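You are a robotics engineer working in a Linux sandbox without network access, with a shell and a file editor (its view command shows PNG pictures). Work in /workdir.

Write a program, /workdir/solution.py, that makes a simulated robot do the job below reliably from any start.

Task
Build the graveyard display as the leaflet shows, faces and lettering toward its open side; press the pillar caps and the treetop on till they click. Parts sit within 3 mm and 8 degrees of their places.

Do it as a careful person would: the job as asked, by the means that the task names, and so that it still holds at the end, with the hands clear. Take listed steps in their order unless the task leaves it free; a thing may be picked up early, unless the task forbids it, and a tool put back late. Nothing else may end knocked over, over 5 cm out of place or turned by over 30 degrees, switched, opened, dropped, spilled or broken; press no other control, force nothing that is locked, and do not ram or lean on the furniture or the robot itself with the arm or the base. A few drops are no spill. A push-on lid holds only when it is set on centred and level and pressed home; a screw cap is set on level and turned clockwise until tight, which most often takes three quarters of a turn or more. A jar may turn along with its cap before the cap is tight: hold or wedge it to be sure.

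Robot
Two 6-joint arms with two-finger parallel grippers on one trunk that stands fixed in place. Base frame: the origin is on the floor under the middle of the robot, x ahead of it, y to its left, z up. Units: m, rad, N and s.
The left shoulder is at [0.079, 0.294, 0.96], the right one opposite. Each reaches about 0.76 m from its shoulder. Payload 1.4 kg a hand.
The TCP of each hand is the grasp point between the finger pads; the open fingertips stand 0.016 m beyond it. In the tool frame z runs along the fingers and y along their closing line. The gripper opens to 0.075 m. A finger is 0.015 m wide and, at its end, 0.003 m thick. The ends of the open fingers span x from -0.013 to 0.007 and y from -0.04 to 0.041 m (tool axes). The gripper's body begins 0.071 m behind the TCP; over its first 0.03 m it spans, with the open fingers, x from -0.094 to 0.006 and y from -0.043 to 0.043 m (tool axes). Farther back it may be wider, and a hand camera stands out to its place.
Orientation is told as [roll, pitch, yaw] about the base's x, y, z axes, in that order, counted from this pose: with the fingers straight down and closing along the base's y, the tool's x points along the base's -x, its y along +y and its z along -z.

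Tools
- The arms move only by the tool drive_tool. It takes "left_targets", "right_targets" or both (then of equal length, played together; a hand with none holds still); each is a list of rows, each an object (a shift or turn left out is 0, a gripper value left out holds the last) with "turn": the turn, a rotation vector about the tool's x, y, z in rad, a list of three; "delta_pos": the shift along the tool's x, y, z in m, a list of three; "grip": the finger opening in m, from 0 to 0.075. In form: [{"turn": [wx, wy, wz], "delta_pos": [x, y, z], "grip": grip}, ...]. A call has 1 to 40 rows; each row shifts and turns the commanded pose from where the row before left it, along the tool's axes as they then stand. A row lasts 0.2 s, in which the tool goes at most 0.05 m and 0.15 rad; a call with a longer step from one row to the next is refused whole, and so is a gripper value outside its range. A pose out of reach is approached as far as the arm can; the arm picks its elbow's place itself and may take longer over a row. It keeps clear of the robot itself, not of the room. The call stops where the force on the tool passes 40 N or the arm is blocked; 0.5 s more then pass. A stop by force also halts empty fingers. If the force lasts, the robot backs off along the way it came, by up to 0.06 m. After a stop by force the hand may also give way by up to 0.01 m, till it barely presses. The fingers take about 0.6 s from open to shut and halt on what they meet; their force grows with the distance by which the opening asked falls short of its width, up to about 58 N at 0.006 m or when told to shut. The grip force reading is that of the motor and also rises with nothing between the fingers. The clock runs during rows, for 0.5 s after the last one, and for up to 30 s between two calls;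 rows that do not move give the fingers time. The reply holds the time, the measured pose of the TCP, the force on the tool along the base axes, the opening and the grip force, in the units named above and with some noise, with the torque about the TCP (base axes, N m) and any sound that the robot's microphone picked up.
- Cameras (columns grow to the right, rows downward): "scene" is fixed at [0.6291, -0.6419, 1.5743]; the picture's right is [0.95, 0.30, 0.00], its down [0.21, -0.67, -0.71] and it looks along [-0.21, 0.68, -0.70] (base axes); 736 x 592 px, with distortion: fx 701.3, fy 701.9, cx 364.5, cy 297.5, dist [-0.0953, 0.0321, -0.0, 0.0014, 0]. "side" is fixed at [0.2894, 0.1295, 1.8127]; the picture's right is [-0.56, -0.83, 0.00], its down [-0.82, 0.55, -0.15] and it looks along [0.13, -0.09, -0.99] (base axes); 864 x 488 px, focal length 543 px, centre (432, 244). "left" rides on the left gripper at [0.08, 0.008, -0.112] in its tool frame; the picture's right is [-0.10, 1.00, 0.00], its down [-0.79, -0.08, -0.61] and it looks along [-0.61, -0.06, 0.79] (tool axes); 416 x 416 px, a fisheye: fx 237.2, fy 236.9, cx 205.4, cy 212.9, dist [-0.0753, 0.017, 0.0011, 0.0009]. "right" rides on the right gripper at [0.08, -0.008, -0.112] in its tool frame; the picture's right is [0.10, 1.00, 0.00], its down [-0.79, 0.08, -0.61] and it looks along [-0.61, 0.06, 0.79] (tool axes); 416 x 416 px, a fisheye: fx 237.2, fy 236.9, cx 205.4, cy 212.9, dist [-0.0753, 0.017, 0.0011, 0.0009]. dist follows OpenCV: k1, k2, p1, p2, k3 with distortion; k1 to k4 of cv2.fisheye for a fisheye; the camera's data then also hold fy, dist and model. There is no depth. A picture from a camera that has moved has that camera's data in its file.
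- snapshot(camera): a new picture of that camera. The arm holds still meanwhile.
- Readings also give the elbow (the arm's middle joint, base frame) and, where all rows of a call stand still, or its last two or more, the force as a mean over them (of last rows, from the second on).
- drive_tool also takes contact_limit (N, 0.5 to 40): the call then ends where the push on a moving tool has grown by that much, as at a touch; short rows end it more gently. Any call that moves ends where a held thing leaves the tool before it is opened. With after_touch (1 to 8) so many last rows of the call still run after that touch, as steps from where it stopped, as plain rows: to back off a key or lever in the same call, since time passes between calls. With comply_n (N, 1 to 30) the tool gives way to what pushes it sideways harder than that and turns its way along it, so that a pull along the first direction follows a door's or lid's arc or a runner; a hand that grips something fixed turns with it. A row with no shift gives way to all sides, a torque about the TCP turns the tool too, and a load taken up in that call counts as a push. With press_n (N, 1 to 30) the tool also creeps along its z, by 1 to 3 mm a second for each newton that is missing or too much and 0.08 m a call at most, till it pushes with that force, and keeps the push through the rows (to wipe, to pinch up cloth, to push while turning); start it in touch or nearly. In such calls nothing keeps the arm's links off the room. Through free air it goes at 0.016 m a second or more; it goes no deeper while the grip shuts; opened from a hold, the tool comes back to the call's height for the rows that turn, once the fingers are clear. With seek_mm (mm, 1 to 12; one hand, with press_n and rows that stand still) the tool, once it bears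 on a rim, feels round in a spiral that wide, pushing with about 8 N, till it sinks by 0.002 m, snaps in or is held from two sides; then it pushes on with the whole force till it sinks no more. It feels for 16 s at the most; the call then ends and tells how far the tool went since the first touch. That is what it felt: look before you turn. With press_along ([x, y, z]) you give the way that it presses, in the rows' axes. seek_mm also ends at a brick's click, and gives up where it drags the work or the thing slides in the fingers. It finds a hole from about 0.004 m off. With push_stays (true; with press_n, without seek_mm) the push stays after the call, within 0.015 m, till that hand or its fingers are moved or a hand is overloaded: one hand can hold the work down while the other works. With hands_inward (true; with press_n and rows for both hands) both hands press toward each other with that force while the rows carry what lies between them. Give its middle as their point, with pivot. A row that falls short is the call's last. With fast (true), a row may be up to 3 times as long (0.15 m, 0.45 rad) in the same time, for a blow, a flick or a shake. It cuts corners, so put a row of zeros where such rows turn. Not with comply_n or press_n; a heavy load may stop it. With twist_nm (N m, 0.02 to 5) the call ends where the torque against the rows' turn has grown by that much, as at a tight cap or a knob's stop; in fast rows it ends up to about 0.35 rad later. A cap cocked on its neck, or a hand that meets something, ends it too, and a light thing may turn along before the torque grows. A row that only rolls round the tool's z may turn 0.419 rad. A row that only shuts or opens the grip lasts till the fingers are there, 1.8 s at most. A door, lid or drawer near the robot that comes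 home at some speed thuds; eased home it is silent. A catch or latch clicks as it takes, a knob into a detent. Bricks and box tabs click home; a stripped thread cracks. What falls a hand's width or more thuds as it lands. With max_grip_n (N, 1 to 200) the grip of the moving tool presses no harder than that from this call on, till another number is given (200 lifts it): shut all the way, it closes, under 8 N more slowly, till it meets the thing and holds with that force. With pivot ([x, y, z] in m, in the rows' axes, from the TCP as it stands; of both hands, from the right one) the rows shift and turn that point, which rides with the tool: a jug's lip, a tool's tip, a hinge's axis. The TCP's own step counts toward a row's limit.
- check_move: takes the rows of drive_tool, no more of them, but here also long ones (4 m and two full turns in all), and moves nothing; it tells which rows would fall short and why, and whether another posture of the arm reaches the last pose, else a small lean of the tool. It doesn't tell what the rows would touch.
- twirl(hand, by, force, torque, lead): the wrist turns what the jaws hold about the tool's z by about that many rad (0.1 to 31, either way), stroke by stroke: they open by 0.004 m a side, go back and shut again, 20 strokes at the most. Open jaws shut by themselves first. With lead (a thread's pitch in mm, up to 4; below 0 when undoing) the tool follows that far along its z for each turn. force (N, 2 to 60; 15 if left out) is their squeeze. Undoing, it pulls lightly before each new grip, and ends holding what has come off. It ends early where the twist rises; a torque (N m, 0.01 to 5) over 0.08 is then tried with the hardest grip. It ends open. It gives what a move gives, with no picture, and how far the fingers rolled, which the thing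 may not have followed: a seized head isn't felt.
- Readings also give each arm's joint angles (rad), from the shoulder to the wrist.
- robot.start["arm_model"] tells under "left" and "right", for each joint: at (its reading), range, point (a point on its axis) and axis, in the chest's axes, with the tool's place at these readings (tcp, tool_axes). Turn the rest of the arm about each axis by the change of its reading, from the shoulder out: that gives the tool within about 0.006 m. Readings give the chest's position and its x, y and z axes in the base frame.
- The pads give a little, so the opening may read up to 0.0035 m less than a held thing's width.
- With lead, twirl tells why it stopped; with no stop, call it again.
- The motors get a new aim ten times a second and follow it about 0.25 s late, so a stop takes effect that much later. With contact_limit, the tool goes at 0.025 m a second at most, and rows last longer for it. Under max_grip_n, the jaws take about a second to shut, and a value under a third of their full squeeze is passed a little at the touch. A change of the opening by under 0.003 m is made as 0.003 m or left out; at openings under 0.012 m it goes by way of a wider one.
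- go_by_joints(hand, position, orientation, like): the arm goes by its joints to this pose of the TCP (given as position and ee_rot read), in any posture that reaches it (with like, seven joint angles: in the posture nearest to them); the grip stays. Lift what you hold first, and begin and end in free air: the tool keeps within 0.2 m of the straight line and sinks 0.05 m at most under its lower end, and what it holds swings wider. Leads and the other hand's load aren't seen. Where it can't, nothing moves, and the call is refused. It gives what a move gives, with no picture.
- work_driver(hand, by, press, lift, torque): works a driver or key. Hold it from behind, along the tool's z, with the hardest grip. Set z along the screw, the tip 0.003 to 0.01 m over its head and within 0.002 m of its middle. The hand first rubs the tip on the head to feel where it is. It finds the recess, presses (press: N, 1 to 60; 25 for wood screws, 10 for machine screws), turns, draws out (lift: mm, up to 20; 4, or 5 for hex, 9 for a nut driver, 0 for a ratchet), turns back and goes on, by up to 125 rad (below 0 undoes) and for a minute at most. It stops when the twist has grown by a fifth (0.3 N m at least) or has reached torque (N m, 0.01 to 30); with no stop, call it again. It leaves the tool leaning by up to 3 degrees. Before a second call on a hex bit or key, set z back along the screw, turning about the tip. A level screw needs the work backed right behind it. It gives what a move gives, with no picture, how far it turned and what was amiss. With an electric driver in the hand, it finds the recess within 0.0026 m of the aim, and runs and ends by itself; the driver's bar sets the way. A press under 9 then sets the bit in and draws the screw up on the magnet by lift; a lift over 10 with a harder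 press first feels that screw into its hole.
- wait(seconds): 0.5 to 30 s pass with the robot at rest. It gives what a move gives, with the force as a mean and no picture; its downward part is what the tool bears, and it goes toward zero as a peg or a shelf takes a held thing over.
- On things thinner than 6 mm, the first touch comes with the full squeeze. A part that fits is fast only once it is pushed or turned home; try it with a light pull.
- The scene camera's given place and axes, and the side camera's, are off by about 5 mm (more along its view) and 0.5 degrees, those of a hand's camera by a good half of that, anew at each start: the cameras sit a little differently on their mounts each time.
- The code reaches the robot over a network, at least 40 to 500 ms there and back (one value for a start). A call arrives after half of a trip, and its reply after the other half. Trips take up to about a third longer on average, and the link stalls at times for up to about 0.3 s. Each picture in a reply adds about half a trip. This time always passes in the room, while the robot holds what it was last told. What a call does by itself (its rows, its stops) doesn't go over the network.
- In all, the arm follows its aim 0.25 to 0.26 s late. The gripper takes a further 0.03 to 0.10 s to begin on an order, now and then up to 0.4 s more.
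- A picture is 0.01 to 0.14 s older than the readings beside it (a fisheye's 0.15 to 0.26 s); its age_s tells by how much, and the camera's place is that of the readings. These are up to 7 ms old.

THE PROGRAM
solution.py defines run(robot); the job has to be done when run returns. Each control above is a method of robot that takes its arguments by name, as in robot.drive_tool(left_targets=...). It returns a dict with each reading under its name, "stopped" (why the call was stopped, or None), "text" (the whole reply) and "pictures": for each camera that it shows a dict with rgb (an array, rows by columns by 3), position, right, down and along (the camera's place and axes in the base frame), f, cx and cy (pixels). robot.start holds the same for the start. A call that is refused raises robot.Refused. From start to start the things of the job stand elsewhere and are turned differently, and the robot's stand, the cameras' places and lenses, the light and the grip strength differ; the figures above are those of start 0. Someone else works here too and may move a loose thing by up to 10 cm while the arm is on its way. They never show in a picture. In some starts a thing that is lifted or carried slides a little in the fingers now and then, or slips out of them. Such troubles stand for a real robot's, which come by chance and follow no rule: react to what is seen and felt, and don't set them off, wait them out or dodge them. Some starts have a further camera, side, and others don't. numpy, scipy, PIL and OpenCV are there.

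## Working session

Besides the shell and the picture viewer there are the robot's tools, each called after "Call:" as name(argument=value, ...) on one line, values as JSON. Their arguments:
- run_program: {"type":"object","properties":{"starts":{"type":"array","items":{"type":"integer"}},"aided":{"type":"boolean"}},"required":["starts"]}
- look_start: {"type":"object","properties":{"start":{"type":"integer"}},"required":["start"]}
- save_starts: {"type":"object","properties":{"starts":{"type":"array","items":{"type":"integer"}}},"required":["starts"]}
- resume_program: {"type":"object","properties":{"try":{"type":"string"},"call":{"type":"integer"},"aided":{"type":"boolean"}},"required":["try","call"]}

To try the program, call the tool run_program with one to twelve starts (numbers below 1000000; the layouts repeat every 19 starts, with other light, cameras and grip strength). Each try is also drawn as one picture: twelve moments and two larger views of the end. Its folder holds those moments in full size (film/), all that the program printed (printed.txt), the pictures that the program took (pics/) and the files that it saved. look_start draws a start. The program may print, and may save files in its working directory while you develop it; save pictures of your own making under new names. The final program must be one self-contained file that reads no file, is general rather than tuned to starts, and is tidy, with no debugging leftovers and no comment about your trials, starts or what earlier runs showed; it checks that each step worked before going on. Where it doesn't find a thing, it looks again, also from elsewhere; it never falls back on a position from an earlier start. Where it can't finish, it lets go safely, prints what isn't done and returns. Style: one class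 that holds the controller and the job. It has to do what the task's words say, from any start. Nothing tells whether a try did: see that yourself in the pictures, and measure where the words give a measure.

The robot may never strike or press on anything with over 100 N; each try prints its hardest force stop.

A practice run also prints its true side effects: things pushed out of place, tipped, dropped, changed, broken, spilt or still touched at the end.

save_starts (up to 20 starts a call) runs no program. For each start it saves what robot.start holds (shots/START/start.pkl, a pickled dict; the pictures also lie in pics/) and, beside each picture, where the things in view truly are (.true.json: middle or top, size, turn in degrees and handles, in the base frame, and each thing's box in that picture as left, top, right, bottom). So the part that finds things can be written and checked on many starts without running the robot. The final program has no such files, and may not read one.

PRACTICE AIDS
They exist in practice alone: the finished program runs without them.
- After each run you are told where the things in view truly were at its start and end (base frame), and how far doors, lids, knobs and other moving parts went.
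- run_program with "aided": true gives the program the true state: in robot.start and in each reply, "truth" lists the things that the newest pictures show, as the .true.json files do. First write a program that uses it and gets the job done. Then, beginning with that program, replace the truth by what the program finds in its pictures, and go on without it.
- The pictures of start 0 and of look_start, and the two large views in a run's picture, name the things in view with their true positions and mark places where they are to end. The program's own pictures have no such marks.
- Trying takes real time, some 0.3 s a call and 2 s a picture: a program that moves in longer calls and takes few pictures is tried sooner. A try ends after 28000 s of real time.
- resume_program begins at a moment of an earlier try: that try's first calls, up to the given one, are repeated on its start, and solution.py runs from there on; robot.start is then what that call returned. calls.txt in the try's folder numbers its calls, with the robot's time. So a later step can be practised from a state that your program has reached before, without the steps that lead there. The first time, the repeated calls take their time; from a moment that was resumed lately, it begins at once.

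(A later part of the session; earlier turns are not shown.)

```bash
cd /workdir && cat src/g_plan.py
```

```text
    # ------------------------------------------------------------ planning

    def obstacles(self, without=()):
        """All that an arm must keep clear of, but for the table's top and the other arm.

        The more often the task in hand has failed, the closer the hand may come; it may even brush the kit's own parts."""
        leeway = min(self.busy.failures if self.busy else 0, 5) * 0.5 * MM
        out, margin = [make_obstacle(BEAM, np.eye(4), 0.01 - 4 * leeway)], max(5 * MM - 6 * leeway, 0)
        if not self.rack.lost:
            out.append(make_obstacle(FURNITURE, self.where(self.rack), margin))
        return out + [make_obstacle(thing.kind.bulk, self.where(thing), margin if thing is self.leaflet else -leeway)
                      for thing in self.things if thing not in without and not thing.lost]

    def other(self, arm):
        return self.arms[arm is self.arms[0]]

    def arm_obstacle(self, arm, posture, gap, margin):
        middles, radii = self.arm_balls(arm, posture[None], gap, False)
        corners = middles[:, 0].T[:, None] + radii[:, None, None] * np.vstack([np.eye(3), -np.eye(3)])
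        return make_obstacle(model([solid(corners.reshape(-1, 3) / MM, "hand")]), np.eye(4), margin)

    @staticmethod
    def posture(arm):
        return arm.angles + flaw_table(arm.side, arm.angles, arm.way) @ arm.flaws

    @staticmethod
    def arm_balls(arm, postures, gap, fine, load=None):
        frames = arm.root.place @ arm_frames(arm.side, postures)
        groups = LINK_BALLS + [(6, hand_balls([arm.side], gap, fine))]
        if load is not None:
            groups.append((6, np.c_[load, np.zeros(len(load))]))
        return (np.concatenate([carried(frames[:, link], balls) for link, balls in groups], 2),
                np.concatenate([balls[:, 3] for _, balls in groups]).astype(np.float32))

    def room_for(self, arm, postures, gap, obstacles, fine=True, load=None, horizon=0.012):
        """The room that the arm has in each posture. The fingertips may come closer to the table than to things."""
        middles, radii = self.arm_balls(arm, postures, gap, fine, load)
        heights = middles[2] - radii - TABLE
        over_table = np.where((radii > 0) | (not fine), heights, np.minimum(3 * heights + MM, heights + 6 * MM)).min(1)
        from_root = (np.hypot(*(middles[:2, :, 13:] - arm.root.place[:2, 3, None, None])) - radii[13:] - 0.085).min(1)
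        return np.min([over_table, from_root, clearance(middles, radii, obstacles, horizon)], 0)

    @staticmethod
    def strain(arm, tools):
        """Postures for tool poses, and a cost that grows without bound toward the ends of the arm's range."""
        postures, spare = solve_arm(arm.side, inverse(arm.root.place) @ tools)
        margin = np.minimum(postures - JOINT_LOW - np.maximum(arm.flaws[6:12], 0),
                            JOINT_HIGH - postures + np.minimum(arm.flaws[6:12], 0)).min(-1)
        with np.errstate(divide="ignore"):
            slack = np.maximum(spare - 0.3 * MM, 0)
            return postures, 0.05 / np.maximum(margin - 0.03, 0) + 0.08 / np.sqrt(slack) + (7 * MM / (slack + MM)) ** 2

    def grasps_for(self, thing):
        grasps, arm = grasp_table(thing.kind), thing.parent
        return with_hold(grasps, inverse(thing.place), arm.gap + MM, arm.pinch) if arm in self.arms else grasps

    def odd_grasps(self, thing):
        """The usual pinches, and more that are made up from random attitudes in which the hand gets to the thing."""
        place, chance, count, usual = self.where(thing), self.chance, 20000, grasp_table(thing.kind)
        families = [([tool] * 2, width, spot) for tool, width, spot in zip(usual.tools[:, 0], usual.widths, usual.spots)]
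        obstacles, tools = self.obstacles([thing]), np.tile(np.eye(4), (count, 1, 1))
        for arm in self.arms:
            outward = place[:3, 3] - arm.root.place[:3, 3]
            angles = np.c_[np.arctan2(outward[1], outward[0]) + chance.normal(size=count) * chance.choice([0.3, 1.3], count),
                           -chance.uniform(-0.3, 1.5, count), chance.uniform(-2, 2, count) * chance.choice([0.3, 1], count)]
            tools[:, :3, :3] = place[:3, :3].T @ Rotation.from_euler("ZYZ", angles).as_matrix() @ DOWNWARD
            for (middle, yaw, width), spot in product(thing.kind.pinches, PAD_SPOTS[::2]):
                middle, gaps = np.multiply(middle, MM), np.full(count, width * MM + OPENING)
                tools[:, :3, 3] = middle - tools[:, :3, :3] @ spot
                lines = settled_lines(thing.kind, yaw, tools[:, :3, 1])
                postures, strain = self.strain(arm, place @ tools)
                kept = np.flatnonzero((np.sum(lines * tools[:, :3, 1], 1) > np.cos((14 if thing.kind.rights else 38) * DEG))
                                      & (strain < 30) & (lowest_of_hand(place @ tools, gaps) > TABLE))[:700]
                if len(kept):
                    for k in kept[self.room_for(arm, postures[kept], gaps[0], obstacles, False) > MM][:400 // len(thing.kind.pinches)]:
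                        settled = turned_about(tools[k], middle, least_turn(tools[k, :3, 1], lines[k]))
                        families.append(([settled, tools[k].copy()], width * MM, spot))
        return make_grasps(thing.kind, families)

    def make_station(self, grasps, place, care=1.0, extra=0.0, source=False, seat=None):
        """A pose at which a thing is taken up or put down, with hopeful costs of all grasps of both arms there."""
        tools = place @ grasps.tools
        slant = np.abs((place @ grasps.held)[..., 2, 1])
        hopeful = (slant < (0.3 if seat and not source else 0.65)) & (tools[..., 2, 2] < -0.15) & (source | ~grasps.leaning)
        tools = tools[hopeful]
        shared = ((grasps.costs + extra + 12 * slant)[hopeful] + care * 2.5 * (1 + tools[:, 2, 2])
                  + np.where(lowest_of_hand(tools, grasps.openings[hopeful]) < TABLE, np.inf, 0))
        if seat and seat.kind.name == "cap" and not source:
            overhang = np.linalg.norm(tools[:, :2] @ (-0.044, 0, -0.24, 1) - place[:2, 3], axis=1)
            shared += np.where(overhang < 0.08, (overhang / 0.06) ** 4, np.inf)
        costs = np.full((2,) + hopeful.shape, np.inf, np.float32)
        for row, arm in zip(costs, self.arms):
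            row[hopeful] = shared + care * self.strain(arm, tools)[1]
        return Record(place=place, costs=costs, checked=np.isinf(costs), best=costs.min(2), settles=None, seat=seat,
                      rise=max(STAND_OFF, seat.depth + HOVER) if seat else STAND_OFF)

    def source_station(self, thing, grasps):
        """The station at which a thing is now. After failures chance has a say in the grasp."""
        seat = next((seat for seat in SEATS if seat.kind is thing.kind and self.occupant(seat) is thing), None)
        whims = self.chance.exponential(0.6 * thing.failures, (len(grasps.costs), 1))
        station = self.make_station(grasps, self.where(thing), 0.5, whims, True, seat)
        for index, arm in enumerate(self.arms):
            if arm.held is thing:
                station.costs[:], station.checked[:] = np.inf, True
                station.costs[index, 0, 0] = 0
                station.best = station.costs.min(2)
        return station

    def check_station(self, station, grasps, index, beyond, obstacles):
        """Replace the most promising hopeful costs of one arm at a station by true ones."""
        arm = self.arms[index]
        promise = np.where(station.checked[index], np.inf, station.costs[index] + beyond[:, None]).ravel()
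        chosen = np.argsort(promise)[:40]
        families, variants = np.unravel_index(chosen[np.isfinite(promise[chosen])], grasps.costs.shape)
        for opening in np.unique(grasps.openings[families, variants]):
            at = tuple(k[grasps.openings[families, variants] == opening] for k in (families, variants))
            ways = approaches(station.place @ grasps.tools[at], station.rise)
            postures, strain = self.strain(arm, ways)
            room = self.room_for(arm, postures.reshape(-1, 6), opening, obstacles).reshape(len(ways), -1).min(0)
            with np.errstate(divide="ignore"):
                station.costs[index][at] += 3 * MM / np.maximum(room - 0.7 * MM, 0) - 0.26 + 0.2 * (strain.max(0) - strain[0])
            station.checked[index][at] = True
        station.best = station.costs.min(2)

    def free_spots(self, thing, obstacles):
        """Roomy spots on the table: one near each arm and one between them."""
        grid = np.stack(np.meshgrid(np.arange(-0.08, 0.48, 0.01), np.arange(-0.205, 0.05, 0.01), [0.008]), -1)
        points = apply(self.where(self.rack), grid.reshape(-1, 3))
        room = clearance(points.T[..., None], np.zeros(1), obstacles + self.reserved, 0.07) - thing.shape.radius
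        spots = []
        for wish in ((0.42, 0.2), (0.42, -0.2), (0.38, 0.0)):
            score = np.where(room > 0.008, room - 0.2 * np.linalg.norm(points[:, :2] - wish, axis=1), -np.inf)
            for spot in spots:
                score[np.linalg.norm(points[:, :2] - spot, axis=1) < 0.05] = -np.inf
            if np.isfinite(score.max()):
                spots.append(points[score.argmax(), :2])
        return spots

    def stopovers(self, thing, grasps, obstacles):
        """Stations where the thing can be set down and taken anew: on the table or, for a fence, in the rack."""
        kind, stations = thing.kind, []
        if kind.name == "fence":
            return [self.make_station(grasps, self.seat_pose(slot), seat=slot) for slot in SLOTS
                    if slot.kind is kind and not self.occupant(slot)]
        now, held = self.where(thing)[2, :3], thing.parent in self.arms
        ups = [Z] + (kind.rests[1:] if held or now[2] < -0.5 else [now] if now[2] < 0.9 else [])
        for x, y in self.free_spots(thing, obstacles):
            for up in ups:
                for yaw in np.arange(0, 360 / kind.turns if up is Z else 360, 30) * DEG:
                    place = resting(thing.shape, rot_z(yaw) @ turn(least_turn(up, Z)), x, y)
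                    stations.append(self.make_station(grasps, place, 0.5, 0.0 if up is Z else 0.5))
                if up is Z and now[2] < 0.5 and kind.rights:
                    upright = stations[-1]
                    for yaw in np.arange(0, 360, 30) * DEG:
                        for lean in np.array([X, Y][:1 if kind.turns == ROUND else 2]) * kind.rights * DEG:
                            stations.append(self.make_station(grasps, resting(thing.shape, rot_z(yaw) @ turn(lean), x, y), 0.5, 1.0))
                            stations[-1].settles = upright
        return stations

    def plan(self, things, goals=None, seat=None, ignored=()):
        """The first move of the cheapest way to bring one of the things to a goal pose or else to any free spot."""
        moves = []
        for indirect, odd, enough in ((False, False, 7), (True, False, 14), (True, True, 0)):
            for thing in things:
                if odd and thing.parent in self.arms:
                    continue
                grasps = self.odd_grasps(thing) if odd else self.grasps_for(thing)
                stops = self.stopovers(thing, grasps, self.obstacles([thing])) if indirect or goals is None else []
                ends = stops if goals is None else [self.make_station(grasps, goal, seat=seat) for goal in goals]
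                move = ends and self.cheapest(grasps, self.source_station(thing, grasps), stops * indirect, ends,
                                              self.obstacles([thing, *ignored]))
                if move:
                    move.thing = thing
                    moves.append(move)
            if min((move.cost for move in moves), default=np.inf) < enough + 7 * (goals is None):
                break
        return min(moves, key=lambda move: move.cost, default=None)

    def make_room(self, things, goals, seat):
        """A move that takes a loose part out of the way of the hand that is to fetch one of the things."""
        ends = np.array([self.where(things[0])] + ([self.seat_pose(seat)] if seat else []))[:, :3, 3]
        loose = [thing for thing in self.parts if not thing.lost and thing not in [*things, *self.seated.values()]]
        loose.sort(key=lambda thing: np.linalg.norm(ends - self.where(thing)[:3, 3], axis=1).min())
        for count in (1, 2, 4, 8):
            move = self.plan(things, goals, seat, loose[:count])
            if move:
                postures = self.strain(move.arm, approaches(np.array([self.where(move.thing) @ move.grasp, move.tool]), move.lift))[0]
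                blockers = [thing for thing in loose[:count] if self.room_for(move.arm, postures.reshape(-1, 6), move.opening, [
                    make_obstacle(thing.kind.bulk, self.where(thing))]).min() < 2 * MM]
                self.reserved += [self.arm_obstacle(move.arm, posture, move.opening, 0.01) for posture in postures[0]]
                return self.plan(blockers) if blockers else move
        return None

    def cheapest(self, grasps, source, stops, ends, obstacles):
        for _ in range(60):
            layers = [(ends, np.zeros(len(ends)))]
            onward = [np.min([end.best for end in ends], 0)]
            for _ in range(3 if stops else 0):
                layers.append((stops, np.array([((stop.settles or stop).best + onward[-1]).min() + 2 for stop in stops])))
                onward.append(np.min([stop.best + value for stop, value in zip(*layers[-1])], 0))
            totals = [(source.best + cost).min() for cost in onward]
            if not np.isfinite(min(totals)):
                return None
            station, moves, sure = source, [], True
            for level in range(int(np.argmin(totals)), -1, -1):
                index, family = np.unravel_index((station.best + onward[level]).argmin(), station.best.shape)
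                stations, values = layers[level]
                target = stations[np.argmin([other.best[index, family] for other in stations] + values)]
                taking, putting = (s.costs[index, family].argmin() for s in (station, target))
                move = make_move(self.arms[index], grasps, family, taking)
                move.cost, move.lift, move.seat, move.goal = min(totals), station.rise, target.seat, target.place
                move.tool = target.place @ grasps.tools[family, putting]
                moves.append(move)
                for one, variant, beyond in ((station, taking, onward[level]), (target, putting, station.best)):
                    if not one.checked[index, family, variant]:
                        sure = False
                        self.check_station(one, grasps, index, beyond[index], obstacles)
                station = target.settles or target
            if sure:
                return moves[0]
        return None

    def waypoints(self, arm, ends):
        """Random postures to pass through between two others, with the hand drawn back, up and in."""
        share, lift, fold = self.chance.random((3, 130, 1))
        nodes = ends[0] + np.clip(2 * share - 0.5, 0, 1) * (ends[1] - ends[0])
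        tools = arm_frames(arm.side, nodes[:60])[:, 6]
        inward = -tools[:, :3, 3] * [1, 1, 0] / np.linalg.norm(tools[:, :2, 3], axis=1, keepdims=True)
        back, rise, drawn = self.chance.random((3, 60, 1)) ** 2
        tools[:, :3, 3] += 0.14 * rise * Z + 0.16 * drawn * inward - 0.06 * back * tools[:, :3, 2]
        nodes += lift ** 2 * [0, -0.9, 0, 0, 0, 0] + (1.3 * fold - 0.3) * lift * [0, -0.4, 0.9, -0.6, 0, 0]
        nodes[:60] = solve_arm(arm.side, tools)[0]
        nodes[100:] += self.chance.normal(size=(30, 6)) * [0.2, 0.1, 0.1, 0.3, 0.3, 0.4]
        return np.clip(nodes, JOINT_LOW + 0.12, JOINT_HIGH - 0.12)

    def route(self, arm, goal, gap, strictness):
        """Postures that lead to the goal posture clear of everything, or None."""
        ends, other = np.array([self.posture(arm), goal]), self.other(arm)
        obstacles = self.obstacles([arm.held]) + [self.arm_obstacle(other, self.posture(other), other.gap, 0.03)]
        load = apply(arm.held.place, arm.held.kind.points) if arm.held else None
        weights = np.array([0.5, 0.5, 0.4, 0.25, 0.2, 0.08])
        at_ends = self.room_for(arm, ends, gap, obstacles, False, load, 0.03)

        def lack(postures):
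            """How much of the wanted room each posture lacks; no end of it where there is too little."""
            wanted = np.minimum(0.028, (at_ends + 0.35 * np.linalg.norm((postures[:, None] - ends) * weights, axis=-1)).min(1))
            room = self.room_for(arm, postures, gap, obstacles, False, load, 0.03)
            return np.where(room < np.minimum(strictness * wanted, wanted) - 2.5 * MM, 100, np.maximum(wanted - room, 0))

        nodes = self.waypoints(arm, ends)
        nodes = np.vstack([ends, nodes[lack(nodes) < 0.03 * (1 - strictness)]])
        lengths = np.linalg.norm((nodes[:, None] - nodes) * weights, axis=-1)
        costs, unchecked = lengths + 0.04, np.ones(lengths.shape, bool)
        for tries in range(100):
            total, before = shortest_path(costs + 0.01 * tries * unchecked, indices=1, return_predecessors=True)
            if total[0] > 100:
                return None
            path = [0]
            while path[-1] != 1:
                path.append(before[path[-1]])
            legs = [leg for leg in zip(path, path[1:]) if unchecked[leg]]
            if not legs:
                return nodes[path]
            for a, b in legs:
                postures = np.linspace(nodes[a], nodes[b], int(lengths[a, b] / 0.012) + 2)
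                costs[a, b] = costs[b, a] = costs[a, b] + 15 * lack(postures).max()
                unchecked[a, b] = unchecked[b, a] = False
        return None
```

```bash
cd /workdir && cat src/h_handle.py
```

```text
    # ------------------------------------------------------------ handling

    def travel(self, arm, tool, gap=None, rest=0):
        """Bring the tool to a pose by a clear route, setting the fingers on the way."""
        goal = solve_arm(arm.side, inverse(arm.root.place) @ tool)[0]
        for strictness in (0.75, 0.6, 0.45, 0.3):
            postures = self.route(arm, goal, arm.gap if gap is None else gap, strictness)
            if postures is not None:
                break
        else:
            raise RuntimeError("no clear route")
        path, before = [], arm.angles
        for posture in postures[1:]:
            q = posture - arm.flaws[6:12]
            q = posture - flaw_table(arm.side, q, np.sign(q - before)) @ arm.flaws
            rows = int(np.max(np.abs(q - before) / [0.05, 0.06, 0.07, 0.1, 0.1, 0.1])) + 2
            path += [before + (q - before) * (0.5 - 0.5 * np.cos(np.pi * k / rows)) for k in range(1, rows + 1)]
            before = q
        arm.parked = False
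        self.follow(arm, path, rest, **({} if gap is None else {"grip": gap}))
        if norm(self.where(arm)[:3, 3] - tool[:3, 3]) > 0.025:
            raise RuntimeError("the arm did not get through")

    def park(self, arm):
        if not arm.parked:
            self.travel(arm, pose((0.28, 0.45 * arm.side, 0.98), hand_turn(0, 15 * DEG)))
            arm.parked = True

    def retreat(self, arm):
        """Draw the hand up out of whatever stands on the table."""
        if not arm.held and self.where(arm)[2, 3] < TABLE + 0.08:
            self.glide(arm, self.where(arm) @ pose(-Z * 0.025), 3)
        rise = TABLE + 0.11 + 0.03 * bool(arm.held) - self.where(arm)[2, 3]
        tools = np.array([shifted(self.where(arm), Z * share * rise) for share in (1, 0.75, 0.5, 0.25)])
        fitting = np.isfinite(self.strain(arm, tools)[1])
        if rise > 0.005 and fitting.any():
            self.glide(arm, tools[fitting.argmax()], 5)

    def check_room(self, arm, tool, gap, without):
        """Make sure that the arm can take this pose as things are known to stand now."""
        postures, strain = self.strain(arm, tool[None])
        if not np.isfinite(strain[0]) or self.room_for(arm, postures, gap, self.obstacles(without))[0] < -1.5 * MM:
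            raise RuntimeError("there is no room for the hand")

    def widest(self, thing, move):
        """The widest useful opening with which the fingers get to a thing."""
        postures = self.strain(move.arm, self.where(thing) @ move.grasp @ np.array([pose(-Z * back) for back in (0, 0.015, 0.03)]))[0]
        obstacles = self.obstacles([thing])
        room = self.room_for(move.arm, postures, move.opening, obstacles).min()
        for extra in (10 * MM, 6 * MM, 3 * MM):
            if self.room_for(move.arm, postures, move.opening + extra, obstacles).min() > min(room - 0.2 * MM, (OPENING + extra) / 2):
                return min(move.opening + extra, WIDE)
        return move.opening

    def approach(self, arm, tool):
        """Bring the tool to a pose along its fingers, trimming its course on the way. Tells whether it got there."""
        trim = np.zeros(3)
        for allowed in (2 * MM, 2 * MM, 3.5 * MM):
            for back in (0.6, 0.3, 0):
                goal = tool @ pose(-Z * back * STAND_OFF)
                self.glide(arm, shifted(goal, -trim), 4, 1, free=False)
                error = (self.where(arm) - goal)[:3, 3]
                trim = np.clip(trim + 0.6 * error * (norm(error) < 7 * MM), -5 * MM, 5 * MM)
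                self.note("landed", difference(self.where(arm), goal), arm)
            if norm(error) < allowed:
                return True
            self.glide(arm, tool @ pose(-Z * STAND_OFF), 4)
            if norm(error) > 7 * MM:
                break
        return False

    def reach(self, thing, move):
        """Bring the fingers to a thing, after a last look at it."""
        arm, gap = move.arm, move.opening and self.widest(thing, move)
        self.park(self.other(arm))
        self.travel(arm, self.where(thing) @ move.grasp @ pose(-Z * STAND_OFF), gap, 3)
        view = self.snapshot(arm)
        if thing is self.plinth or thing.parent is self.plinth:
            self.need_plinth(view)
        if thing is not self.plinth:
            self.loosen(thing, (0.5, 0.5, 0, 0, 0, 1))
            self.find_again(view, thing, (6, 6, 2, 3, 3, 10))
        self.notice_gaps(view)
        tool = self.where(thing) @ move.grasp
        self.check_room(arm, tool, gap, [thing, None if gap else self.seated.get("trunk")])
        if not self.approach(arm, tool):
            self.shake(thing)
            raise RuntimeError(f"the fingers do not get to the {thing.kind.name}")

    def shake(self, thing):
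        """Allow that the fingers have pushed a thing aside or askew."""
        self.loosen(thing, (3, 3, 0, 0, 0, 3) if thing is self.plinth else (3, 3, 0.5, 5, 5, 6))

    def pinch(self, thing, move):
        arm = move.arm
        self.reach(thing, move)
        self.set_grip(arm, 0, max_grip_n=5 if move.leaning else 200)
        self.note("grip", arm, move)
        if not -4.5 * MM < arm.gap - move.width < (12 if move.leaning else 4) * MM:
            self.release(arm, move.opening)
            self.shake(thing)
            raise RuntimeError(f"the fingers did not get the {thing.kind.name}")

    def take(self, thing, move):
        """Pinch a thing as the move says and lift it. A slanting pinch stays light until the thing is out of its slot."""
        arm = move.arm
        self.pinch(thing, move)
        across = (self.where(thing) @ move.held)[:3, 1]
        lift = move.lift * (Z - 0.6 * move.leaning * across * (across @ self.where(arm)[:3, 2]))
        self.unseat(thing)
        self.attach(thing, arm)
        held = thing.place @ move.held
        middle = apply(held, move.spot)
        thing.place = shifted(turned_about(thing.place, middle, least_turn(held[:3, 1], Y)), -Y * middle[1])
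        settled = thing.slot.start + np.array([1, 3, 5])
        self.covariance[settled] = self.covariance[:, settled] = 0
        arm.held, arm.pinch, thing.setbacks = thing, middle * [1, 0, 1], 0
        askew = 5 if move.leaning and thing.kind.name != "fence" else 0.7
        self.loosen(thing, (1.5, 0.25, 2.5, askew, 4, askew) if move.leaning else (0.3, 0.25, 0.3, 0.7, 1, 0.7), arm.pinch)
        self.glide(arm, shifted(self.where(arm), lift), 8 if move.leaning else 5, 3)
        if move.leaning:
            self.note("leaned", arm.gap * 1e3, self.where(thing)[2, 3] * 1e3)
            self.send(arm, [arm.command] * 3, grip=0, max_grip_n=200)
        self.track_held(self.snapshot(arm))

    def release(self, arm, gap):
        """Let go and draw the hand back along its fingers."""
        if arm.held:
            self.attach(arm.held, None)
            arm.held = None
        if gap:
            self.set_grip(arm, gap)
        self.glide(arm, self.where(arm) @ pose(-Z * STAND_OFF), 4, 3)

    def track_held(self, view):
        """Find how the held thing lies in the fingers now."""
        arm, thing = view.arm, view.arm.held
        self.loosen(thing, (0.15, 0.03, 0.15, 0.1, 0.3, 0.1), arm.pinch)
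        if arm.gap < 1.2 * MM:
            self.attach(thing, None)
            self.lose(thing)
            arm.held = None
            raise RuntimeError(f"the {thing.kind.name} is not in the fingers")
        for slack in ((1, 0.1, 3, 0.5, 4, 0.5), (4, 0.5, 5, 3, 20, 3)):
            if self.track(view, thing, slack, arm.pinch):
                return
        raise RuntimeError(f"the {thing.kind.name} is not held as it should be")

    def put_down(self, thing, move):
        """Set the held thing on the table."""
        arm = move.arm
        goal = move.tool @ inverse(move.held)
        self.travel(arm, shifted(goal, Z * 0.03) @ inverse(thing.place), rest=3)
        view = self.snapshot(arm)
        self.loosen(thing, (0.15, 0.03, 0.15, 0.1, 0.3, 0.1), arm.pinch)
        self.track(view, thing, (1, 0.1, 3, 0.5, 4, 0.5), arm.pinch)
        self.glide(arm, shifted(goal, -Z * 0.5 * MM) @ inverse(thing.place), 6, 1, free=False)
        self.release(arm, move.width + OPENING)
        if lean_of(thing.place) < (thing.kind.rights + 8) * DEG:
            middle = apply(thing.place, thing.shape.middle)
            upright = turn(least_turn(thing.place[:3, 2], Z)) @ thing.place[:3, :3]
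            self.reset(thing, None, resting(thing.shape, upright, *middle[:2]), (2, 2, 0.1, 0.1, 0.1, 3))
        else:
            self.loosen(thing, (1.5, 1.5, 1, 3, 3, 4))
        self.find_again(self.snapshot(arm), thing, (6, 6, 1, 5, 5, 10))

    def seat_pose(self, seat):
        """Where a seat truly is, given how the parts that carry it stand."""
        place = self.where(getattr(self, seat.base)) @ seat.place
        tops = [apply(self.where(self.seated[name]), (0, 0, 0.06)) for name in seat.on if name in self.seated]
        if tops and len(tops) == len(seat.on):
            place[:2, 3] = np.mean(tops, 0)[:2]
        if len(tops) == 2:
            place[:3, :3] = rot_z(np.arctan2(*(tops[1] - tops[0])[1::-1]))
        return place

    def need_plinth(self, view):
        """Track the plinth in a view that must show it. If it has been moved, all plans are void."""
        before = self.where(self.plinth)
        if not self.watch_plinth(view) and self.plinth.lost or norm(self.where(self.plinth)[:3, 3] - before[:3, 3]) > 0.012:
            raise RuntimeError("the plinth is not where it was")

    def sight_seat(self, arm, seat):
        view = self.snapshot(arm)
        self.track_held(view)
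        if seat.base == "plinth":
            self.need_plinth(view)
        else:
            self.track(view, getattr(self, seat.base), np.zeros(6))
        for name in seat.on:
            self.loosen(self.seated[name], (0.1, 0.1, 0, 0.15, 0.15, 0.3))
            self.find_again(view, self.seated[name], (0.3, 0.3, 0.3, 2, 2, 2))

    def likely_gap(self, thing, seat, misses):
        """The shift from the seat that is most likely to fit, given the tool poses that did not."""
        base = getattr(self, seat.base)
        slope = both(self.where(base)[:3, :3]) @ self.relate(base, thing)[1]
        spread = (slope @ self.covariance @ slope.T)[:2, :2]
        grid = np.stack(np.meshgrid(*[np.arange(-24, 25) * 0.25 * MM] * 2), -1)
        belief = 0
        for share, wider in ((0.7, spread + np.eye(2) * (0.35 * MM) ** 2), (0.3, 6 * spread + np.eye(2) * (0.8 * MM) ** 2)):
            belief += share / np.sqrt(np.linalg.det(wider)) * np.exp(-0.5 * np.sum(grid @ np.linalg.inv(wider) * grid, -1))
        middle = self.seat_pose(seat)[:2, 3]
        for miss in misses:
            tried = (self.where(base) @ miss @ thing.place)[:2, 3] - middle
            belief *= 1 - 0.6 * np.exp(-0.5 * np.sum((grid - tried) ** 2, -1) / (0.55 * MM) ** 2)
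        return np.r_[grid.reshape(-1, 2)[blurred(belief, 2.5).argmax()], 0]

    def insert(self, thing, seat, move):
        """Lower the held thing into its seat. Where it meets the rim, lift it and try again."""
        arm, base = move.arm, getattr(self, seat.base)
        spin = pose(rotation=self.seat_pose(seat)[:3, :3].T @ (move.tool @ inverse(move.held))[:3, :3])

        def tool(height, aside=np.zeros(3)):
            return shifted(self.seat_pose(seat) @ spin, aside + Z * height) @ inverse(thing.place)

        def offset():
            return self.where(thing)[:3, 3] - self.seat_pose(seat)[:3, 3]

        def lower(height, rows, rest=1):
            self.glide(arm, shifted(aim, Z * (height - offset()[2] + (self.where(arm) - aim)[2, 3])), rows, rest, free=False)

        def sink():
            """Go down by stages for as long as the thing follows, then see that it has not just slid in the fingers."""
            while True:
                before = offset()[2]
                lower(max(before - 13 * MM, -4 * MM), 4, 2)
                if not 2 * MM < offset()[2] < before - 5 * MM:
                    break
            self.track_held(self.snapshot(arm))
            self.note("down", offset(), aside, seat, arm)
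            return ((offset()[2] < max(5 * MM, 0.35 * rim) or seat.clicks) and norm(offset()[:2]) < 5 * MM
                    and lean_of(self.where(thing)) < 12 * DEG)

        rim = seat.depth
        self.travel(arm, tool(rim + HOVER), rest=3)
        self.sight_seat(arm, seat)
        self.check_room(arm, tool(0), move.width, [thing])
        trim, gain, misses = np.zeros(3), 0.8, []
        for attempt in range(18):
            looking = attempt % 6 == 0
            height = rim + (7 if looking else 0.5) * MM
            aside = self.likely_gap(thing, seat, misses)
            aim = tool(height, aside - trim)
            self.land(arm, aim, self.seat_pose(seat)[:3, 3] + Z * height, Z * 12 * MM, 3 if looking else 1)
            error = (offset() - aside - Z * height) * [1, 1, looking]
            self.note("hover", offset(), aside, seat, arm)
            trim, gain = trim + gain * error, max(0.3, gain / (1 + gain))
            if looking:
                self.sight_seat(arm, seat)
            elif norm(error) < 1.8 * MM:
                misses.append(self.relate(base, arm)[0])
                lower(max(rim - 7 * MM, -2 * MM), 4)
                misses.append(self.relate(base, arm)[0])
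                self.note("try", offset(), aside, seat, arm)
                if seat.kind.name == "cap":
                    thing.fast = offset()[2] < rim - 1.5 * MM and self.click(arm, thing.place[:3, 3], self.where(thing)[:3, 3])
                    if thing.fast:
                        return
                elif offset()[2] < rim - 3 * MM:
                    if sink():
                        return
                    lower(rim + 3 * MM, 3)
                    self.check_room(arm, tool(0), move.width, [thing])
                elif len(misses) <= 2:
                    touching = self.relate(base, thing)[0]
                    touching[2, 3] += rim - 0.7 * MM - offset()[2]
                    self.fuse([sighting(base, thing, touching, np.diag([0, 0, (0.7 * MM) ** -2, 0, 0, 0]))])
        self.glide(arm, tool(rim + HOVER), 3)
        thing.setbacks += 1
        raise RuntimeError(f"the {thing.kind.name} does not go in")

    def click(self, arm, tip, over, hardest=34):
        """Press down ever harder with a point of the tool, keeping it over a point. Tells whether something clicked."""
        start = shifted(self.where(arm), (over - apply(self.where(arm), tip)) * [1, 1, 0])
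        point, trim, heard = apply(start, tip), np.zeros(3), self.clicks
        for force in range(6, hardest + 1, 4):
            drift = apply(self.where(arm), tip) - point
            trim -= 0.6 * drift * [1, 1, 0]
            reply = self.press(arm, self.readings_for(arm, shifted(start, trim + drift * Z)), -Z * force, point)
            self.note("press", force, (apply(self.where(arm), tip) - point) / MM, arm.force, reply["stopped"], self.clicks - heard)
            if self.clicks > heard or reply["stopped"]:
                break
        self.press(arm, arm.angles, np.zeros(3), point)
        return self.clicks > heard

    def place(self, thing, seat, move):
        """Put the held thing into a seat, let go and see how it stands."""
        arm, base = move.arm, getattr(self, seat.base)
        self.insert(thing, seat, move)
        self.release(arm, move.width + OPENING)
        loose = seat.clicks and not thing.fast
        place = inverse(self.where(base)) @ pose(self.seat_pose(seat)[:3, 3] + Z * 3 * MM * loose, rot_z(yaw_of(thing.place)))
        self.reset(thing, base, place, (0.7, 0.7, 2, 2, 2, 3) if loose else (0.3, 0.3, 0.3, 1, 1, 2))
        view = self.snapshot(arm)
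        self.watch_plinth(view)
        if thing.fast:
            self.track(view, thing, (1, 1, 1, 2, 2, 2))
        else:
            self.find_again(view, thing, (3, 3, 5, 6, 6, 6))
        self.note("placed", thing, seat, self.sits(thing, seat))
        if not self.sits(thing, seat):
            raise RuntimeError(f"the {thing.kind.name} does not sit well")

    def sits(self, thing, seat):
        """Whether a part is in its seat; one that is yet to be pressed on may still stand higher."""
        place, goal = self.where(thing), self.seat_pose(seat)
        step = (place[:3, 3] - goal[:3, 3]) / MM
        spin = 0 if thing.kind.name == "treetop" else wrap(yaw_of(place) - yaw_of(goal), 2 * np.pi / thing.kind.turns)
        if seat.clicks:
            return thing.fast or norm(step[:2]) < 3 and step[2] < 7
        return (thing.faced and norm(step[:2]) < 2.5 and abs(step[2]) < 2 and lean_of(place) < 6 * DEG
                and (thing.kind.turns == ROUND or abs(spin) < 4.5 * DEG))

    def carry(self, things, goals=None, seat=None):
        """Make the next move toward bringing one of the things to a goal pose, or out of the way."""
        self.busy = things[0]
        move = self.plan(things, goals, seat)
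        if not move and self.busy.failures and self.busy.parent not in self.arms:
            move = self.make_room(things, goals, seat)
        if not move:
            raise RuntimeError(f"no way to move the {self.busy.kind.name}")
        thing = self.busy = move.thing
        self.note("plan", thing, seat.name if seat else "aside " + thing.kind.name, move)
        if not move.arm.held:
            self.take(thing, move)
            slip = difference(inverse(thing.place), move.held)
            if norm(slip[:3]) > 6 * MM or norm(slip[3:]) > 8 * DEG:
                return
        if move.seat:
            self.place(thing, move.seat, move)
        else:
            self.put_down(thing, move)

    def press_treetop(self, seat):
        """Press the treetop on with the shut fingers in its fork, holding the trunk upright."""
        tree = self.busy = self.seated[seat.name]
        options, obstacles = [], self.obstacles([tree, self.seated["trunk"]])
        for arm in self.arms:
            tools = self.where(tree) @ FORK_PRESSES
            postures, strain = self.strain(arm, np.array([tools, tools @ pose(-Z * STAND_OFF)]))
            costs = strain.max(0) + np.where(self.room_for(arm, postures[0], 0, obstacles) > 2 * MM, 0, np.inf)
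            costs += 0.4 * (np.arange(len(tools)) > 1) + self.chance.exponential(0.3 * tree.failures, len(tools))
            options += [Record(arm=arm, grasp=grasp, opening=0, cost=cost) for grasp, cost in zip(FORK_PRESSES, costs)]
        move = min(options, key=lambda move: move.cost)
        if not np.isfinite(move.cost):
            raise RuntimeError("the treetop is out of reach")
        self.note("fork", move.arm.name, move.cost)
        self.reach(tree, move)
        home = pose((self.where(self.plinth) @ seat.place)[:3, 3], rot_z(yaw_of(self.where(tree))))
        tree.fast |= self.click(move.arm, FINGERTIPS, apply(home, FORK), 10 if tree.fast else 34)
        self.release(move.arm, 0)
        self.reset(tree, self.plinth, inverse(self.where(self.plinth)) @ home, (1.5, 1.5, 0.5 if tree.fast else 2.5, 2, 2, 3))
        view = self.snapshot(move.arm)
        self.watch_plinth(view)
        if not self.track(view, tree, (6, 6, 2, 6, 6, 8)) and not tree.fast:
            self.lose(tree)
        self.note("placed", tree, seat, tree.fast)
        if not self.done(seat):
            raise RuntimeError("the treetop is not on yet")
```

```bash
cd /workdir && cat src/i_job.py tools/dev.py tmp/main.py
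```

```text
    # ------------------------------------------------------------ moving the plinth within reach

    def hardship(self, places):
        """For poses of the plinth: how hard the arms would find it to fill the open seats."""
        roots = np.array([arm.root.place[:2, 3] for arm in self.arms])
        fetching = (np.maximum(np.linalg.norm(roots - self.where(self.rack)[:2, 3], axis=1) - 0.56, 0) / 0.05) ** 2
        total = np.zeros(len(places))
        for seat in SEATS:
            if self.done(seat):
                continue
            if seat.kind.name == "fence":
                strains = [self.strain(arm, (places @ seat.place)[:, None] @ FENCE_HOLDS)[1].min(1) for arm in self.arms]
                total += np.minimum(np.min(strains + (fetching - fetching.min())[:, None], 0), 30)
            else:
                distances = np.linalg.norm((places @ seat.place)[:, None, :2, 3] - roots, axis=-1).min(1)
                total += (np.maximum(distances - (0.5 if seat.clicks else 0.54), 0) / (0.04 if seat.clicks else 0.06)) ** 2
        return total

    def better_place(self):
        """A shift of the plinth that is worth making and the parts in its way, or None."""
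        here, bench = self.where(self.plinth), self.where(self.rack)
        now = self.hardship(here[None])[0]
        if now < (12 if self.drags else 5):
            return None
        grid = np.stack(np.meshgrid(np.arange(-0.03, 0.42, 0.01), np.arange(-0.175, 0.02, 0.01), [0]), -1).reshape(-1, 3)
        shifts = (apply(bench, grid) - here[:3, 3]) * [1, 1, 0]
        places = np.array([shifted(here, shift) for shift in shifts])
        corners = (inverse(bench) @ places) @ np.array([(x * MM, y * MM, 0, 1) for x, y in CORNERS.values()]).T
        costs = self.hardship(places) + 6 * np.linalg.norm(shifts, axis=1) + (np.maximum(-0.225 - corners[:, 1].min(1), 0) / 0.015) ** 4
        shifts, costs = shifts[costs < now], costs[costs < now]
        ways = np.linspace(0, 1, 7)[:, None, None, None] * (shifts @ here[:3, :3])[:, None, :2]
        blockers = []
        for thing in self.things:
            points = thinned(apply(inverse(here) @ self.where(thing), thing.kind.points)[:, :2], 0.012)
            if thing is self.leaflet:
                points = apply(inverse(here) @ self.where(thing), np.linspace((-0.21, 0, 0), (0.21, 0, 0), 30))[:, :2]
            if thing.lost or thing is self.plinth or thing.parent is self.plinth:
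                continue
            room = np.abs(points - ways).max(-1).min(-1) - 0.084
            if thing in self.parts and thing.parent is None:
                blocking = (room.min(0) < np.minimum(0.012, room[0] - 0.002)) | (room[-1] < 0.012)
                blockers.append((thing, blocking))
                costs = costs + 0.7 * blocking
            else:
                costs = costs + np.where(room.min(0) < np.minimum(0.008, room[0] - 0.001), np.inf, 0)
        if not len(costs) or costs.min() > now - 2:
            return None
        best = costs.argmin()
        self.note("drag", shifts[best] * 1e3, now, costs[best], [thing.kind.name for thing, blocking in blockers if blocking[best]])
        return shifts[best], [thing for thing, blocking in blockers if blocking[best]]

    def drag(self, shift):
        """Slide the plinth, holding it by two free pegs or by a part that stands in a square pocket."""
        self.busy, options = self.plinth, []
        riders = [thing for thing in self.things if thing is self.plinth or thing.parent is self.plinth]
        carriers = {name for seat in SEATS if seat.name in self.seated for name in seat.on}
        for handle in [self.plinth] + [thing for name, thing in self.seated.items() if name not in carriers
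                                       and thing.kind.name in ("mound", "headstone", "pillar")]:
            grasps = grasp_table(handle.kind)
            station = self.source_station(handle, grasps)
            station.costs += self.make_station(grasps, shifted(station.place, shift)).costs
            station.checked = np.isinf(station.costs)
            for index, arm in enumerate(self.arms):
                self.check_station(station, grasps, index, np.zeros(len(grasps.costs)), self.obstacles([handle]))
                costs = np.where(station.checked[index], station.costs[index], np.inf)
                for choice in zip(*np.unravel_index(np.argsort(costs, None)[:5], costs.shape)):
                    move = make_move(arm, grasps, *choice)
                    move.thing, move.cost = handle, costs[choice]
                    postures = self.strain(arm, (shifted(station.place, shift) @ move.grasp)[None])[0]
                    if np.isfinite(move.cost) and self.room_for(arm, postures, move.opening, self.obstacles(riders))[0] > 2 * MM:
                        options.append(move)
        if not options:
            raise RuntimeError("the plinth cannot be brought within reach")
        move = min(options, key=lambda move: move.cost)
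        self.note("handle", move.thing.kind.name, move.arm.name, move.cost, move.width * 1e3)
        self.pinch(move.thing, move)
        arm, start = move.arm, self.where(move.arm)
        self.glide(arm, shifted(start, shift), 4 + int(norm(shift) / 0.008), 1, free=False)
        place = self.where(arm) @ inverse(start) @ self.where(self.plinth)
        self.reset(self.plinth, None, pose((*place[:2, 3], TABLE), rot_z(yaw_of(place))), (2, 2, 0, 0, 0, 2))
        self.release(arm, move.opening)
        self.drags += 1
        self.need_plinth(self.snapshot(arm))

    # ------------------------------------------------------------ the job

    def done(self, seat):
        thing = self.seated.get(seat.name)
        if thing and seat.name == "treetop":
            return thing.fast and norm((thing.place[:3, 3] - seat.place[:3, 3])[:2]) < 2.5 * MM
        return bool(thing)

    def take_stock(self):
        """Count the parts as seated that sit in their seats."""
        for seat in SEATS:
            thing = self.occupant(seat)
            if (seat.name not in self.seated and thing and self.sits(thing, seat) and all(name in self.seated for name in seat.on)
                    and (thing.fast or seat.kind.name != "cap")):
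                self.attach(thing, self.plinth)
                self.seated[seat.name] = thing

    def audit(self):
        """Look at the display from several sides and count out the parts that do not sit as they should."""
        seats = [seat for seat in SEATS if seat.name in self.seated]
        middles = np.array([apply(self.where(self.seated[seat.name]), seat.kind.shape.middle) for seat in seats])
        votes = Counter()
        for view in islice(self.views_of(middles + Z * 0.012, np.ones((len(seats), len(SIDES))), self.arms, 0.18), 4):
            for seat in seats:
                thing = self.seated.get(seat.name)
                if thing:
                    expect(view, self.scene(view, self.parts))
                    whole = self.in_sight(view, thing)
                    expect(view, self.scene(view, [thing]))
                    if self.in_sight(view, thing) > max(150, 0.6 * whole):
                        self.loosen(thing, (0.3, 0.3, 0.3, 0.7, 0.7, 2))
                        votes[seat.name] += 1 if self.track(view, thing, (2, 2, 3, 4, 4, 10)) else -1
        carriers = {name for seat in seats for name in seat.on}
        for seat in seats:
            thing = self.seated.get(seat.name)
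            if thing:
                self.note("placed", thing, seat, self.sits(thing, seat), votes[seat.name])
            if thing and not thing.fast and seat.name not in carriers:
                if votes[seat.name] < 0:
                    self.lose(thing)
                elif not self.sits(thing, seat):
                    self.unseat(thing)

    def fill(self, seat):
        """Make the next move toward filling a seat."""
        things = [arm.held for arm in self.arms if arm.held] or [
            thing for thing in self.parts if thing.kind is seat.kind and not thing.lost and thing not in self.seated.values()]
        if not things:
            raise RuntimeError(f"no {seat.kind.name} is to be found")
        if not things[0].faced and things[0].parent not in self.arms:
            self.busy = things[0]
            self.inspect(things[0])
        if things[0].faced:
            spins = FACE_SPINS[::3] if seat.name == "treetop" else FACE_SPINS[:1]
            self.carry(things, self.seat_pose(seat) @ spins, seat)
        else:
            spots = self.free_spots(things[0], self.obstacles(things))
            self.carry(things, [pose((x, y, TABLE), rot_z(yaw * DEG)) for x, y in spots for yaw in (-110, -90, -70)])

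    def step(self):
        """Do the next thing that the job needs. Tells whether there was any."""
        self.busy, self.reserved = None, []
        held = [arm.held for arm in self.arms if arm.held]
        if not self.surveyed:
            self.survey()
            return True
        if self.plinth.lost:
            self.search(self.plinth)
            return True
        self.take_stock()
        seat = next((seat for seat in SEATS if not self.done(seat)), None)
        stage = "whole" if seat is None else "inside" if seat.kind.name == "pillar" else None
        lost = [thing for thing in self.parts if thing.lost and thing.searches < (4 if seat and thing.kind is seat.kind else 2)]
        strays = [thing for thing in self.parts if not thing.lost and thing not in self.seated.values() and not held
                  and np.all(np.abs(apply(self.relate(self.plinth, thing)[0], thing.shape.middle)[:2]) < 0.09)]
        patience = len(self.seated) + sum(thing.failures for thing in self.parts)
        better = seat and self.plinth.failures < 3 + patience and self.better_place()
        if better:
            swept = [apply(shifted(self.where(self.plinth), k * better[0]), self.plinth.shape.solids[0].corners) for k in (0, 1)]
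            self.reserved = [make_obstacle(model([solid(np.vstack(swept) / MM, "grass")]), np.eye(4), 0.012)]
        if held and (better or seat is None or held[0].kind is not seat.kind or held[0].setbacks > 1 and held[0].setbacks % 3 != 1):
            self.carry(held)
        elif lost and not held:
            self.search(min(lost, key=lambda thing: thing.searches))
        elif stage and stage not in self.audited and not held:
            self.audit()
            if all(self.done(other) for other in SEATS[:SEATS.index(seat) if seat else None]):
                self.audited.add(stage)
        elif seat is None:
            return False
        elif any(thing.kind is not seat.kind for thing in strays):
            self.carry([thing for thing in strays if thing.kind is not seat.kind][:1])
        elif better and better[1]:
            self.carry(better[1])
        elif better:
            self.drag(better[0])
        elif seat.name in self.seated:
            self.press_treetop(seat)
        else:
            self.fill(seat)
        return True

    def build(self):
        """Work until the display stands, or until too much has gone wrong."""
        troubles, shaken = 0, False
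        for _ in range(160):
            self.note("keep", "")
            try:
                if shaken:
                    shaken = False
                    for arm in self.arms:
                        self.retreat(arm)
                if not self.step():
                    break
            except Exception as trouble:
                self.note("trouble", trouble)
                troubles, shaken = troubles + 1, True
                if self.busy:
                    self.busy.failures += 1
                    self.busy.setbacks += 1
                if troubles > 30:
                    break
        self.finish()

    def finish(self):
        """Let go, draw both hands clear and say what is not done."""
        for arm in self.arms:
            if arm.held:
                lowest = apply(self.where(arm.held), arm.held.shape.corners)[:, 2].min()
                self.glide(arm, shifted(self.where(arm), Z * (TABLE - lowest)), 12, free=False, contact_limit=8)
                self.release(arm, arm.gap + OPENING)
            self.retreat(arm)
        for arm in self.arms:
            self.park(arm)
        undone = [seat.name for seat in SEATS if not self.done(seat)]
        print("Not done: " + ", ".join(undone) + "." if undone else "The graveyard display is built.")


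# ======================= dev harness
import pickle, os, time, resource
np.set_printoptions(precision=2, suppress=True, linewidth=200)
T0, LIMIT = time.time(), 4500
D6 = np.array([1e3] * 3 + [1 / DEG] * 3)
def extra(r): return [l for l in r['text'].split('\n') if not (l.startswith(('left_', 'right_', 'chest', 't:', 'drive_tool t', 'wait t', 'go_by_joints t', 'stops so far')) or 'joints allow' in l)]
def show(im, s=4, g=0.7):
    im = (255 * (np.clip(im, 0, 255) / 255.) ** g).astype(np.uint8)[::-1, ::-1, ::-1]
    return cv2.resize(im, None, fx=s, fy=s, interpolation=cv2.INTER_CUBIC if s >= 1 else cv2.INTER_AREA)
def trio(v, c, s=3):
    b = c.box; return np.hstack([show(v.image[b[1]:b[3], b[0]:b[2]], s), show(c.painting, s), show(128 + 3 * c.error * v.usable[b[1]:b[3], b[0]:b[2], None], s, 1)])
class Tap:
    def __init__(s, robot): s.r = robot; s.start = robot.start; s.Refused = robot.Refused; s.n = 0; s.truth = robot.start.get('truth'); s.t = 0; s.pic = None
    def __getattr__(s, name):
        f = getattr(s.r, name)
        def g(**k):
            r = f(**k); s.n += 1; s.t = r.get('t', s.t)
            if r.get('truth'): s.truth = r['truth']
            if name == 'snapshot': s.pic = r['pictures'][k['camera']]
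            return r
        return g
NAMES = {'plinth': 'plinth', 'yellow': 'yellow pumpkin', 'orange': 'orange pumpkin', 'mound': 'mound', 'cross': 'cross', 'headstone': 'headstone', 'doll': 'doll', 'ghost': 'ghost', 'trunk': 'trunk', 'pillar': 'pillar', 'fence': 'fence'}
def truths(T):
    T = T['things'] if isinstance(T, dict) else T
    return [([v for k, v in NAMES.items() if k in t['name']][0], pose([*t['centre'][:2], t['centre'][2] - t['size'][2] / 2], rot_z(t['yaw'] * DEG))) for t in T]
MIDS = {'yellow pumpkin': (0, 0, .012), 'orange pumpkin': (0, 0, .0145), 'doll': (0, -.0025, .0225), 'ghost': (0, 0, .0195)}
def f1(a): return '[' + ' '.join('%.1f' % x for x in np.ravel(a)) + ']'
class Dev(Builder):
    pics = True
    def __init__(s, robot): Builder.__init__(s, Tap(robot))
    def follow(s, arm, path, rest=0, free=True, **o):
        a0, c0 = arm.angles.copy(), arm.command.copy(); s.sent = []
        r = Builder.follow(s, arm, path, rest, free, **o)
        with open('moves.pkl', 'ab') as f: pickle.dump(dict(n=s.robot.n, side=arm.side, a0=a0, c0=c0, path=np.array(path), sent=np.array(s.sent), a1=arm.angles.copy(), c1=arm.command.copy(), rest=rest, free=free, stopped=r['stopped'], force=arm.force, held=bool(arm.held)), f)
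        s.sent = []
        return r
    def send(s, arm, commands, grip=None, **o): s.sent = getattr(s, 'sent', []) + list(commands); return Builder.send(s, arm, commands, grip, **o)
    def put(s, k, T, sp): t = [t for t in s.all(k) if t.lost][0]; s.reset(t, None, T, sp); t.faced = True; return t
    def from_truth(s):
        for k, T in truths(s.robot.truth):
            T[2, 3] = TABLE + (.004 if k in ('fence', 'cross', 'trunk') else 0)
            if k == 'doll': T = T @ pose((0, .0025, 0))
            s.put(k, T, [2, 2, .1, .06, .06, 1] if k != 'plinth' else [1, 1, .01, .01, .01, .6])
        f = s.all('fence'); P = np.mean([t.place for t in f], 0); P = pose([*P[:2, 3], TABLE], f[0].place[:3, :3] @ rot_z(np.pi * (f[0].place[1, 0] > 0))); s.put('rack', P, [2, 2, .1, .06, .06, 1])
        s.put('stand', P @ pose((.3885, .003, 0)), [2, 2, .1, .06, .06, 1]); s.put('leaflet', P @ pose((.19, .105, 0)), [1] * 6)
    def all(s, k): return [t for t in s.things if t.kind.name == k]
    def say(s, *a): print(s.robot.n, *a)
    def bearing(s, arm, p): d = np.asarray(p)[:2] - arm_root(arm.side)[:2, 3]; return np.arctan2(d[1], d[0])

    def note(s, what, *a):
        if what == 'track':
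            v, t, f = a
            s.say(' ', t.kind.name, f'q{f.misfit:.2f} s{f.surprise:.1f} b{f.backing:.2f}' if f else 'none', s.err(t), *(['held', f1(t.place[:3, 3] * 1e3)] if t is v.arm.held else []))
            if f and s.pics: b = f.copy.box; cv2.imwrite(f'{s.robot.n:03d}_{t.kind.name.split()[0]}.png', trio(v, f.copy, min(3, 300 / max(b[2] - b[0], b[3] - b[1]))))
        elif what == 'reply':
            e = extra(a[0])
            if e or a[0]['stopped']: s.say('  !', a[0]['stopped'], e)
        elif what == 'gap': s.say('GAP', a[0].kind.name, f1(s.where(a[0])[:3, 3] * 1e3), f'{a[1]:.0f}/{a[2]:.0f}')
        elif what == 'landed': s.say('  landed', f1(a[0] * D6), f1(a[1].force))
        elif what == 'grip': s.say(f'  grip {a[0].gap*1e3:.1f} of {a[1].width*1e3:.1f}, {a[0].squeeze} N')
        elif what in ('try', 'down', 'hover'): s.say(' ', what, f1(a[0] * 1e3 - [0, 0, a[2].depth * 1e3 * (what != 'down')]), 'aside', f1(a[1][:2] * 1e3), 'F', a[3].force[2])
        elif what == 'placed':
            d = difference(s.relate(s.plinth, a[0])[0], a[1].place) * D6; d[5] = wrap(d[5], 360 / a[0].kind.turns); s.say('PLACED', a[1].name, f1(d), *a[2:])
        elif what == 'found': s.say('FOUND', a[0].kind.name, f1(s.where(a[0])[:3, 3] * 1e3), 'up', f1(s.where(a[0])[2, :3]), 'yaw %.0f' % (yaw_of(s.where(a[0])) / DEG), f1(a[1]), s.err(a[0]))
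        elif what == 'plan':
            t, name, m = a
            s.say(f'PLAN t{s.robot.t:.0f} cpu{time.process_time():.0f}', name + ('' if t.kind.name in name else ':' + t.kind.name), f1(s.where(t)[:2, 3] * 1e3), *([m.arm.name, f'cost {m.cost:.1f} to {m.seat.name if m.seat else f1(m.goal[:2,3]*1e3)} tilts {180-lean_of(s.where(t) @ m.grasp)/DEG:.0f} {180-lean_of(m.tool)/DEG:.0f} w{m.width*1e3:.0f} z{apply(m.held,m.spot)[2]*1e3:.0f} lean {m.leaning}'] if m else ['NONE']))
        elif what == 'keep':
            s.keep(a[0])
            if time.time() - T0 > LIMIT: raise KeyboardInterrupt
        elif what == 'trouble': s.say('TROUBLE', a[0] if type(a[0]) is RuntimeError else 'BUG ' + __import__('traceback').format_exc(-4))
        else: s.say(what.upper() if what in ('trouble', 'drag', 'faced', 'audit') else '  ' + what, *[f1(x) if isinstance(x, np.ndarray) else '%.2f' % x if isinstance(x, float) else x for x in a])
    def err(s, t):
        T = s.robot.truth; T = T['things'] if isinstance(T, dict) else T or []
        C = [np.array(x['centre']) for x in T if t.kind.name.split()[0] in x['name']]; P = [np.array(x['centre']) for x in T if 'plinth' in x['name']]
        if P: s.true_plinth = P[0]
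        if not C or not hasattr(s, 'true_plinth') or t is s.plinth: return ''
        c = apply(s.where(t), MIDS.get(t.kind.name, t.shape.middle)) - apply(s.where(s.plinth), [0, 0, .0135]) + s.true_plinth + [0, 0, .0005]
        return 'err' + f1((c - min(C, key=lambda x: norm(x - c))) * 1e3)
    def keep(s, tag):
        shared = {id(s.robot): ('robot', 0), **{id(k): ('kind', n) for n, k in KINDS.items()}, **{id(k.shape): ('shape', n) for n, k in KINDS.items()}, **{id(a.lens): ('lens', a.name) for a in s.arms}}
        with open(f'state_{s.robot.n:04d}.pkl', 'wb') as f:
            P = pickle.Pickler(f); P.persistent_id = lambda o: shared.get(id(o)); P.dump((s.robot.n, s.__dict__))
def restored(cls, robot, path):
    s = cls.__new__(cls); U = pickle.Unpickler(open(path, 'rb')); run = os.path.dirname(path); tap = Tap(robot); L = {}
    def load(k):
        if k[0] == 'lens':
            if k[1] not in L: L[k[1]] = make_lens(pickle.load(open(run + '/lenses.pkl', 'rb'))[k[1]])
            return L[k[1]]
        return tap if k[0] == 'robot' else KINDS[k[1]] if k[0] == 'kind' else KINDS[k[1]].shape
    U.persistent_load = load; tap.n, d = U.load(); s.__dict__.update(d)
    if robot.start.get('t'): __import__('shutil').copy(run + '/lenses.pkl', 'lenses.pkl')
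    return s
def begin(robot):
    pickle.dump({c: robot.start['pictures'][c] for c in ('left', 'right')}, open('lenses.pkl', 'wb')); return Dev(robot)
def run(robot):
    import traceback
    s=begin(robot); s.pics=False
    try: s.build()
    except BaseException: print(traceback.format_exc(-3))
    s.say('END t',s.robot.t,'cpu %.0f'%time.process_time(),'real %.0f'%(time.time()-T0),'mem',resource.getrusage(0).ru_maxrss//1000)
    print('\n'*3000)
```

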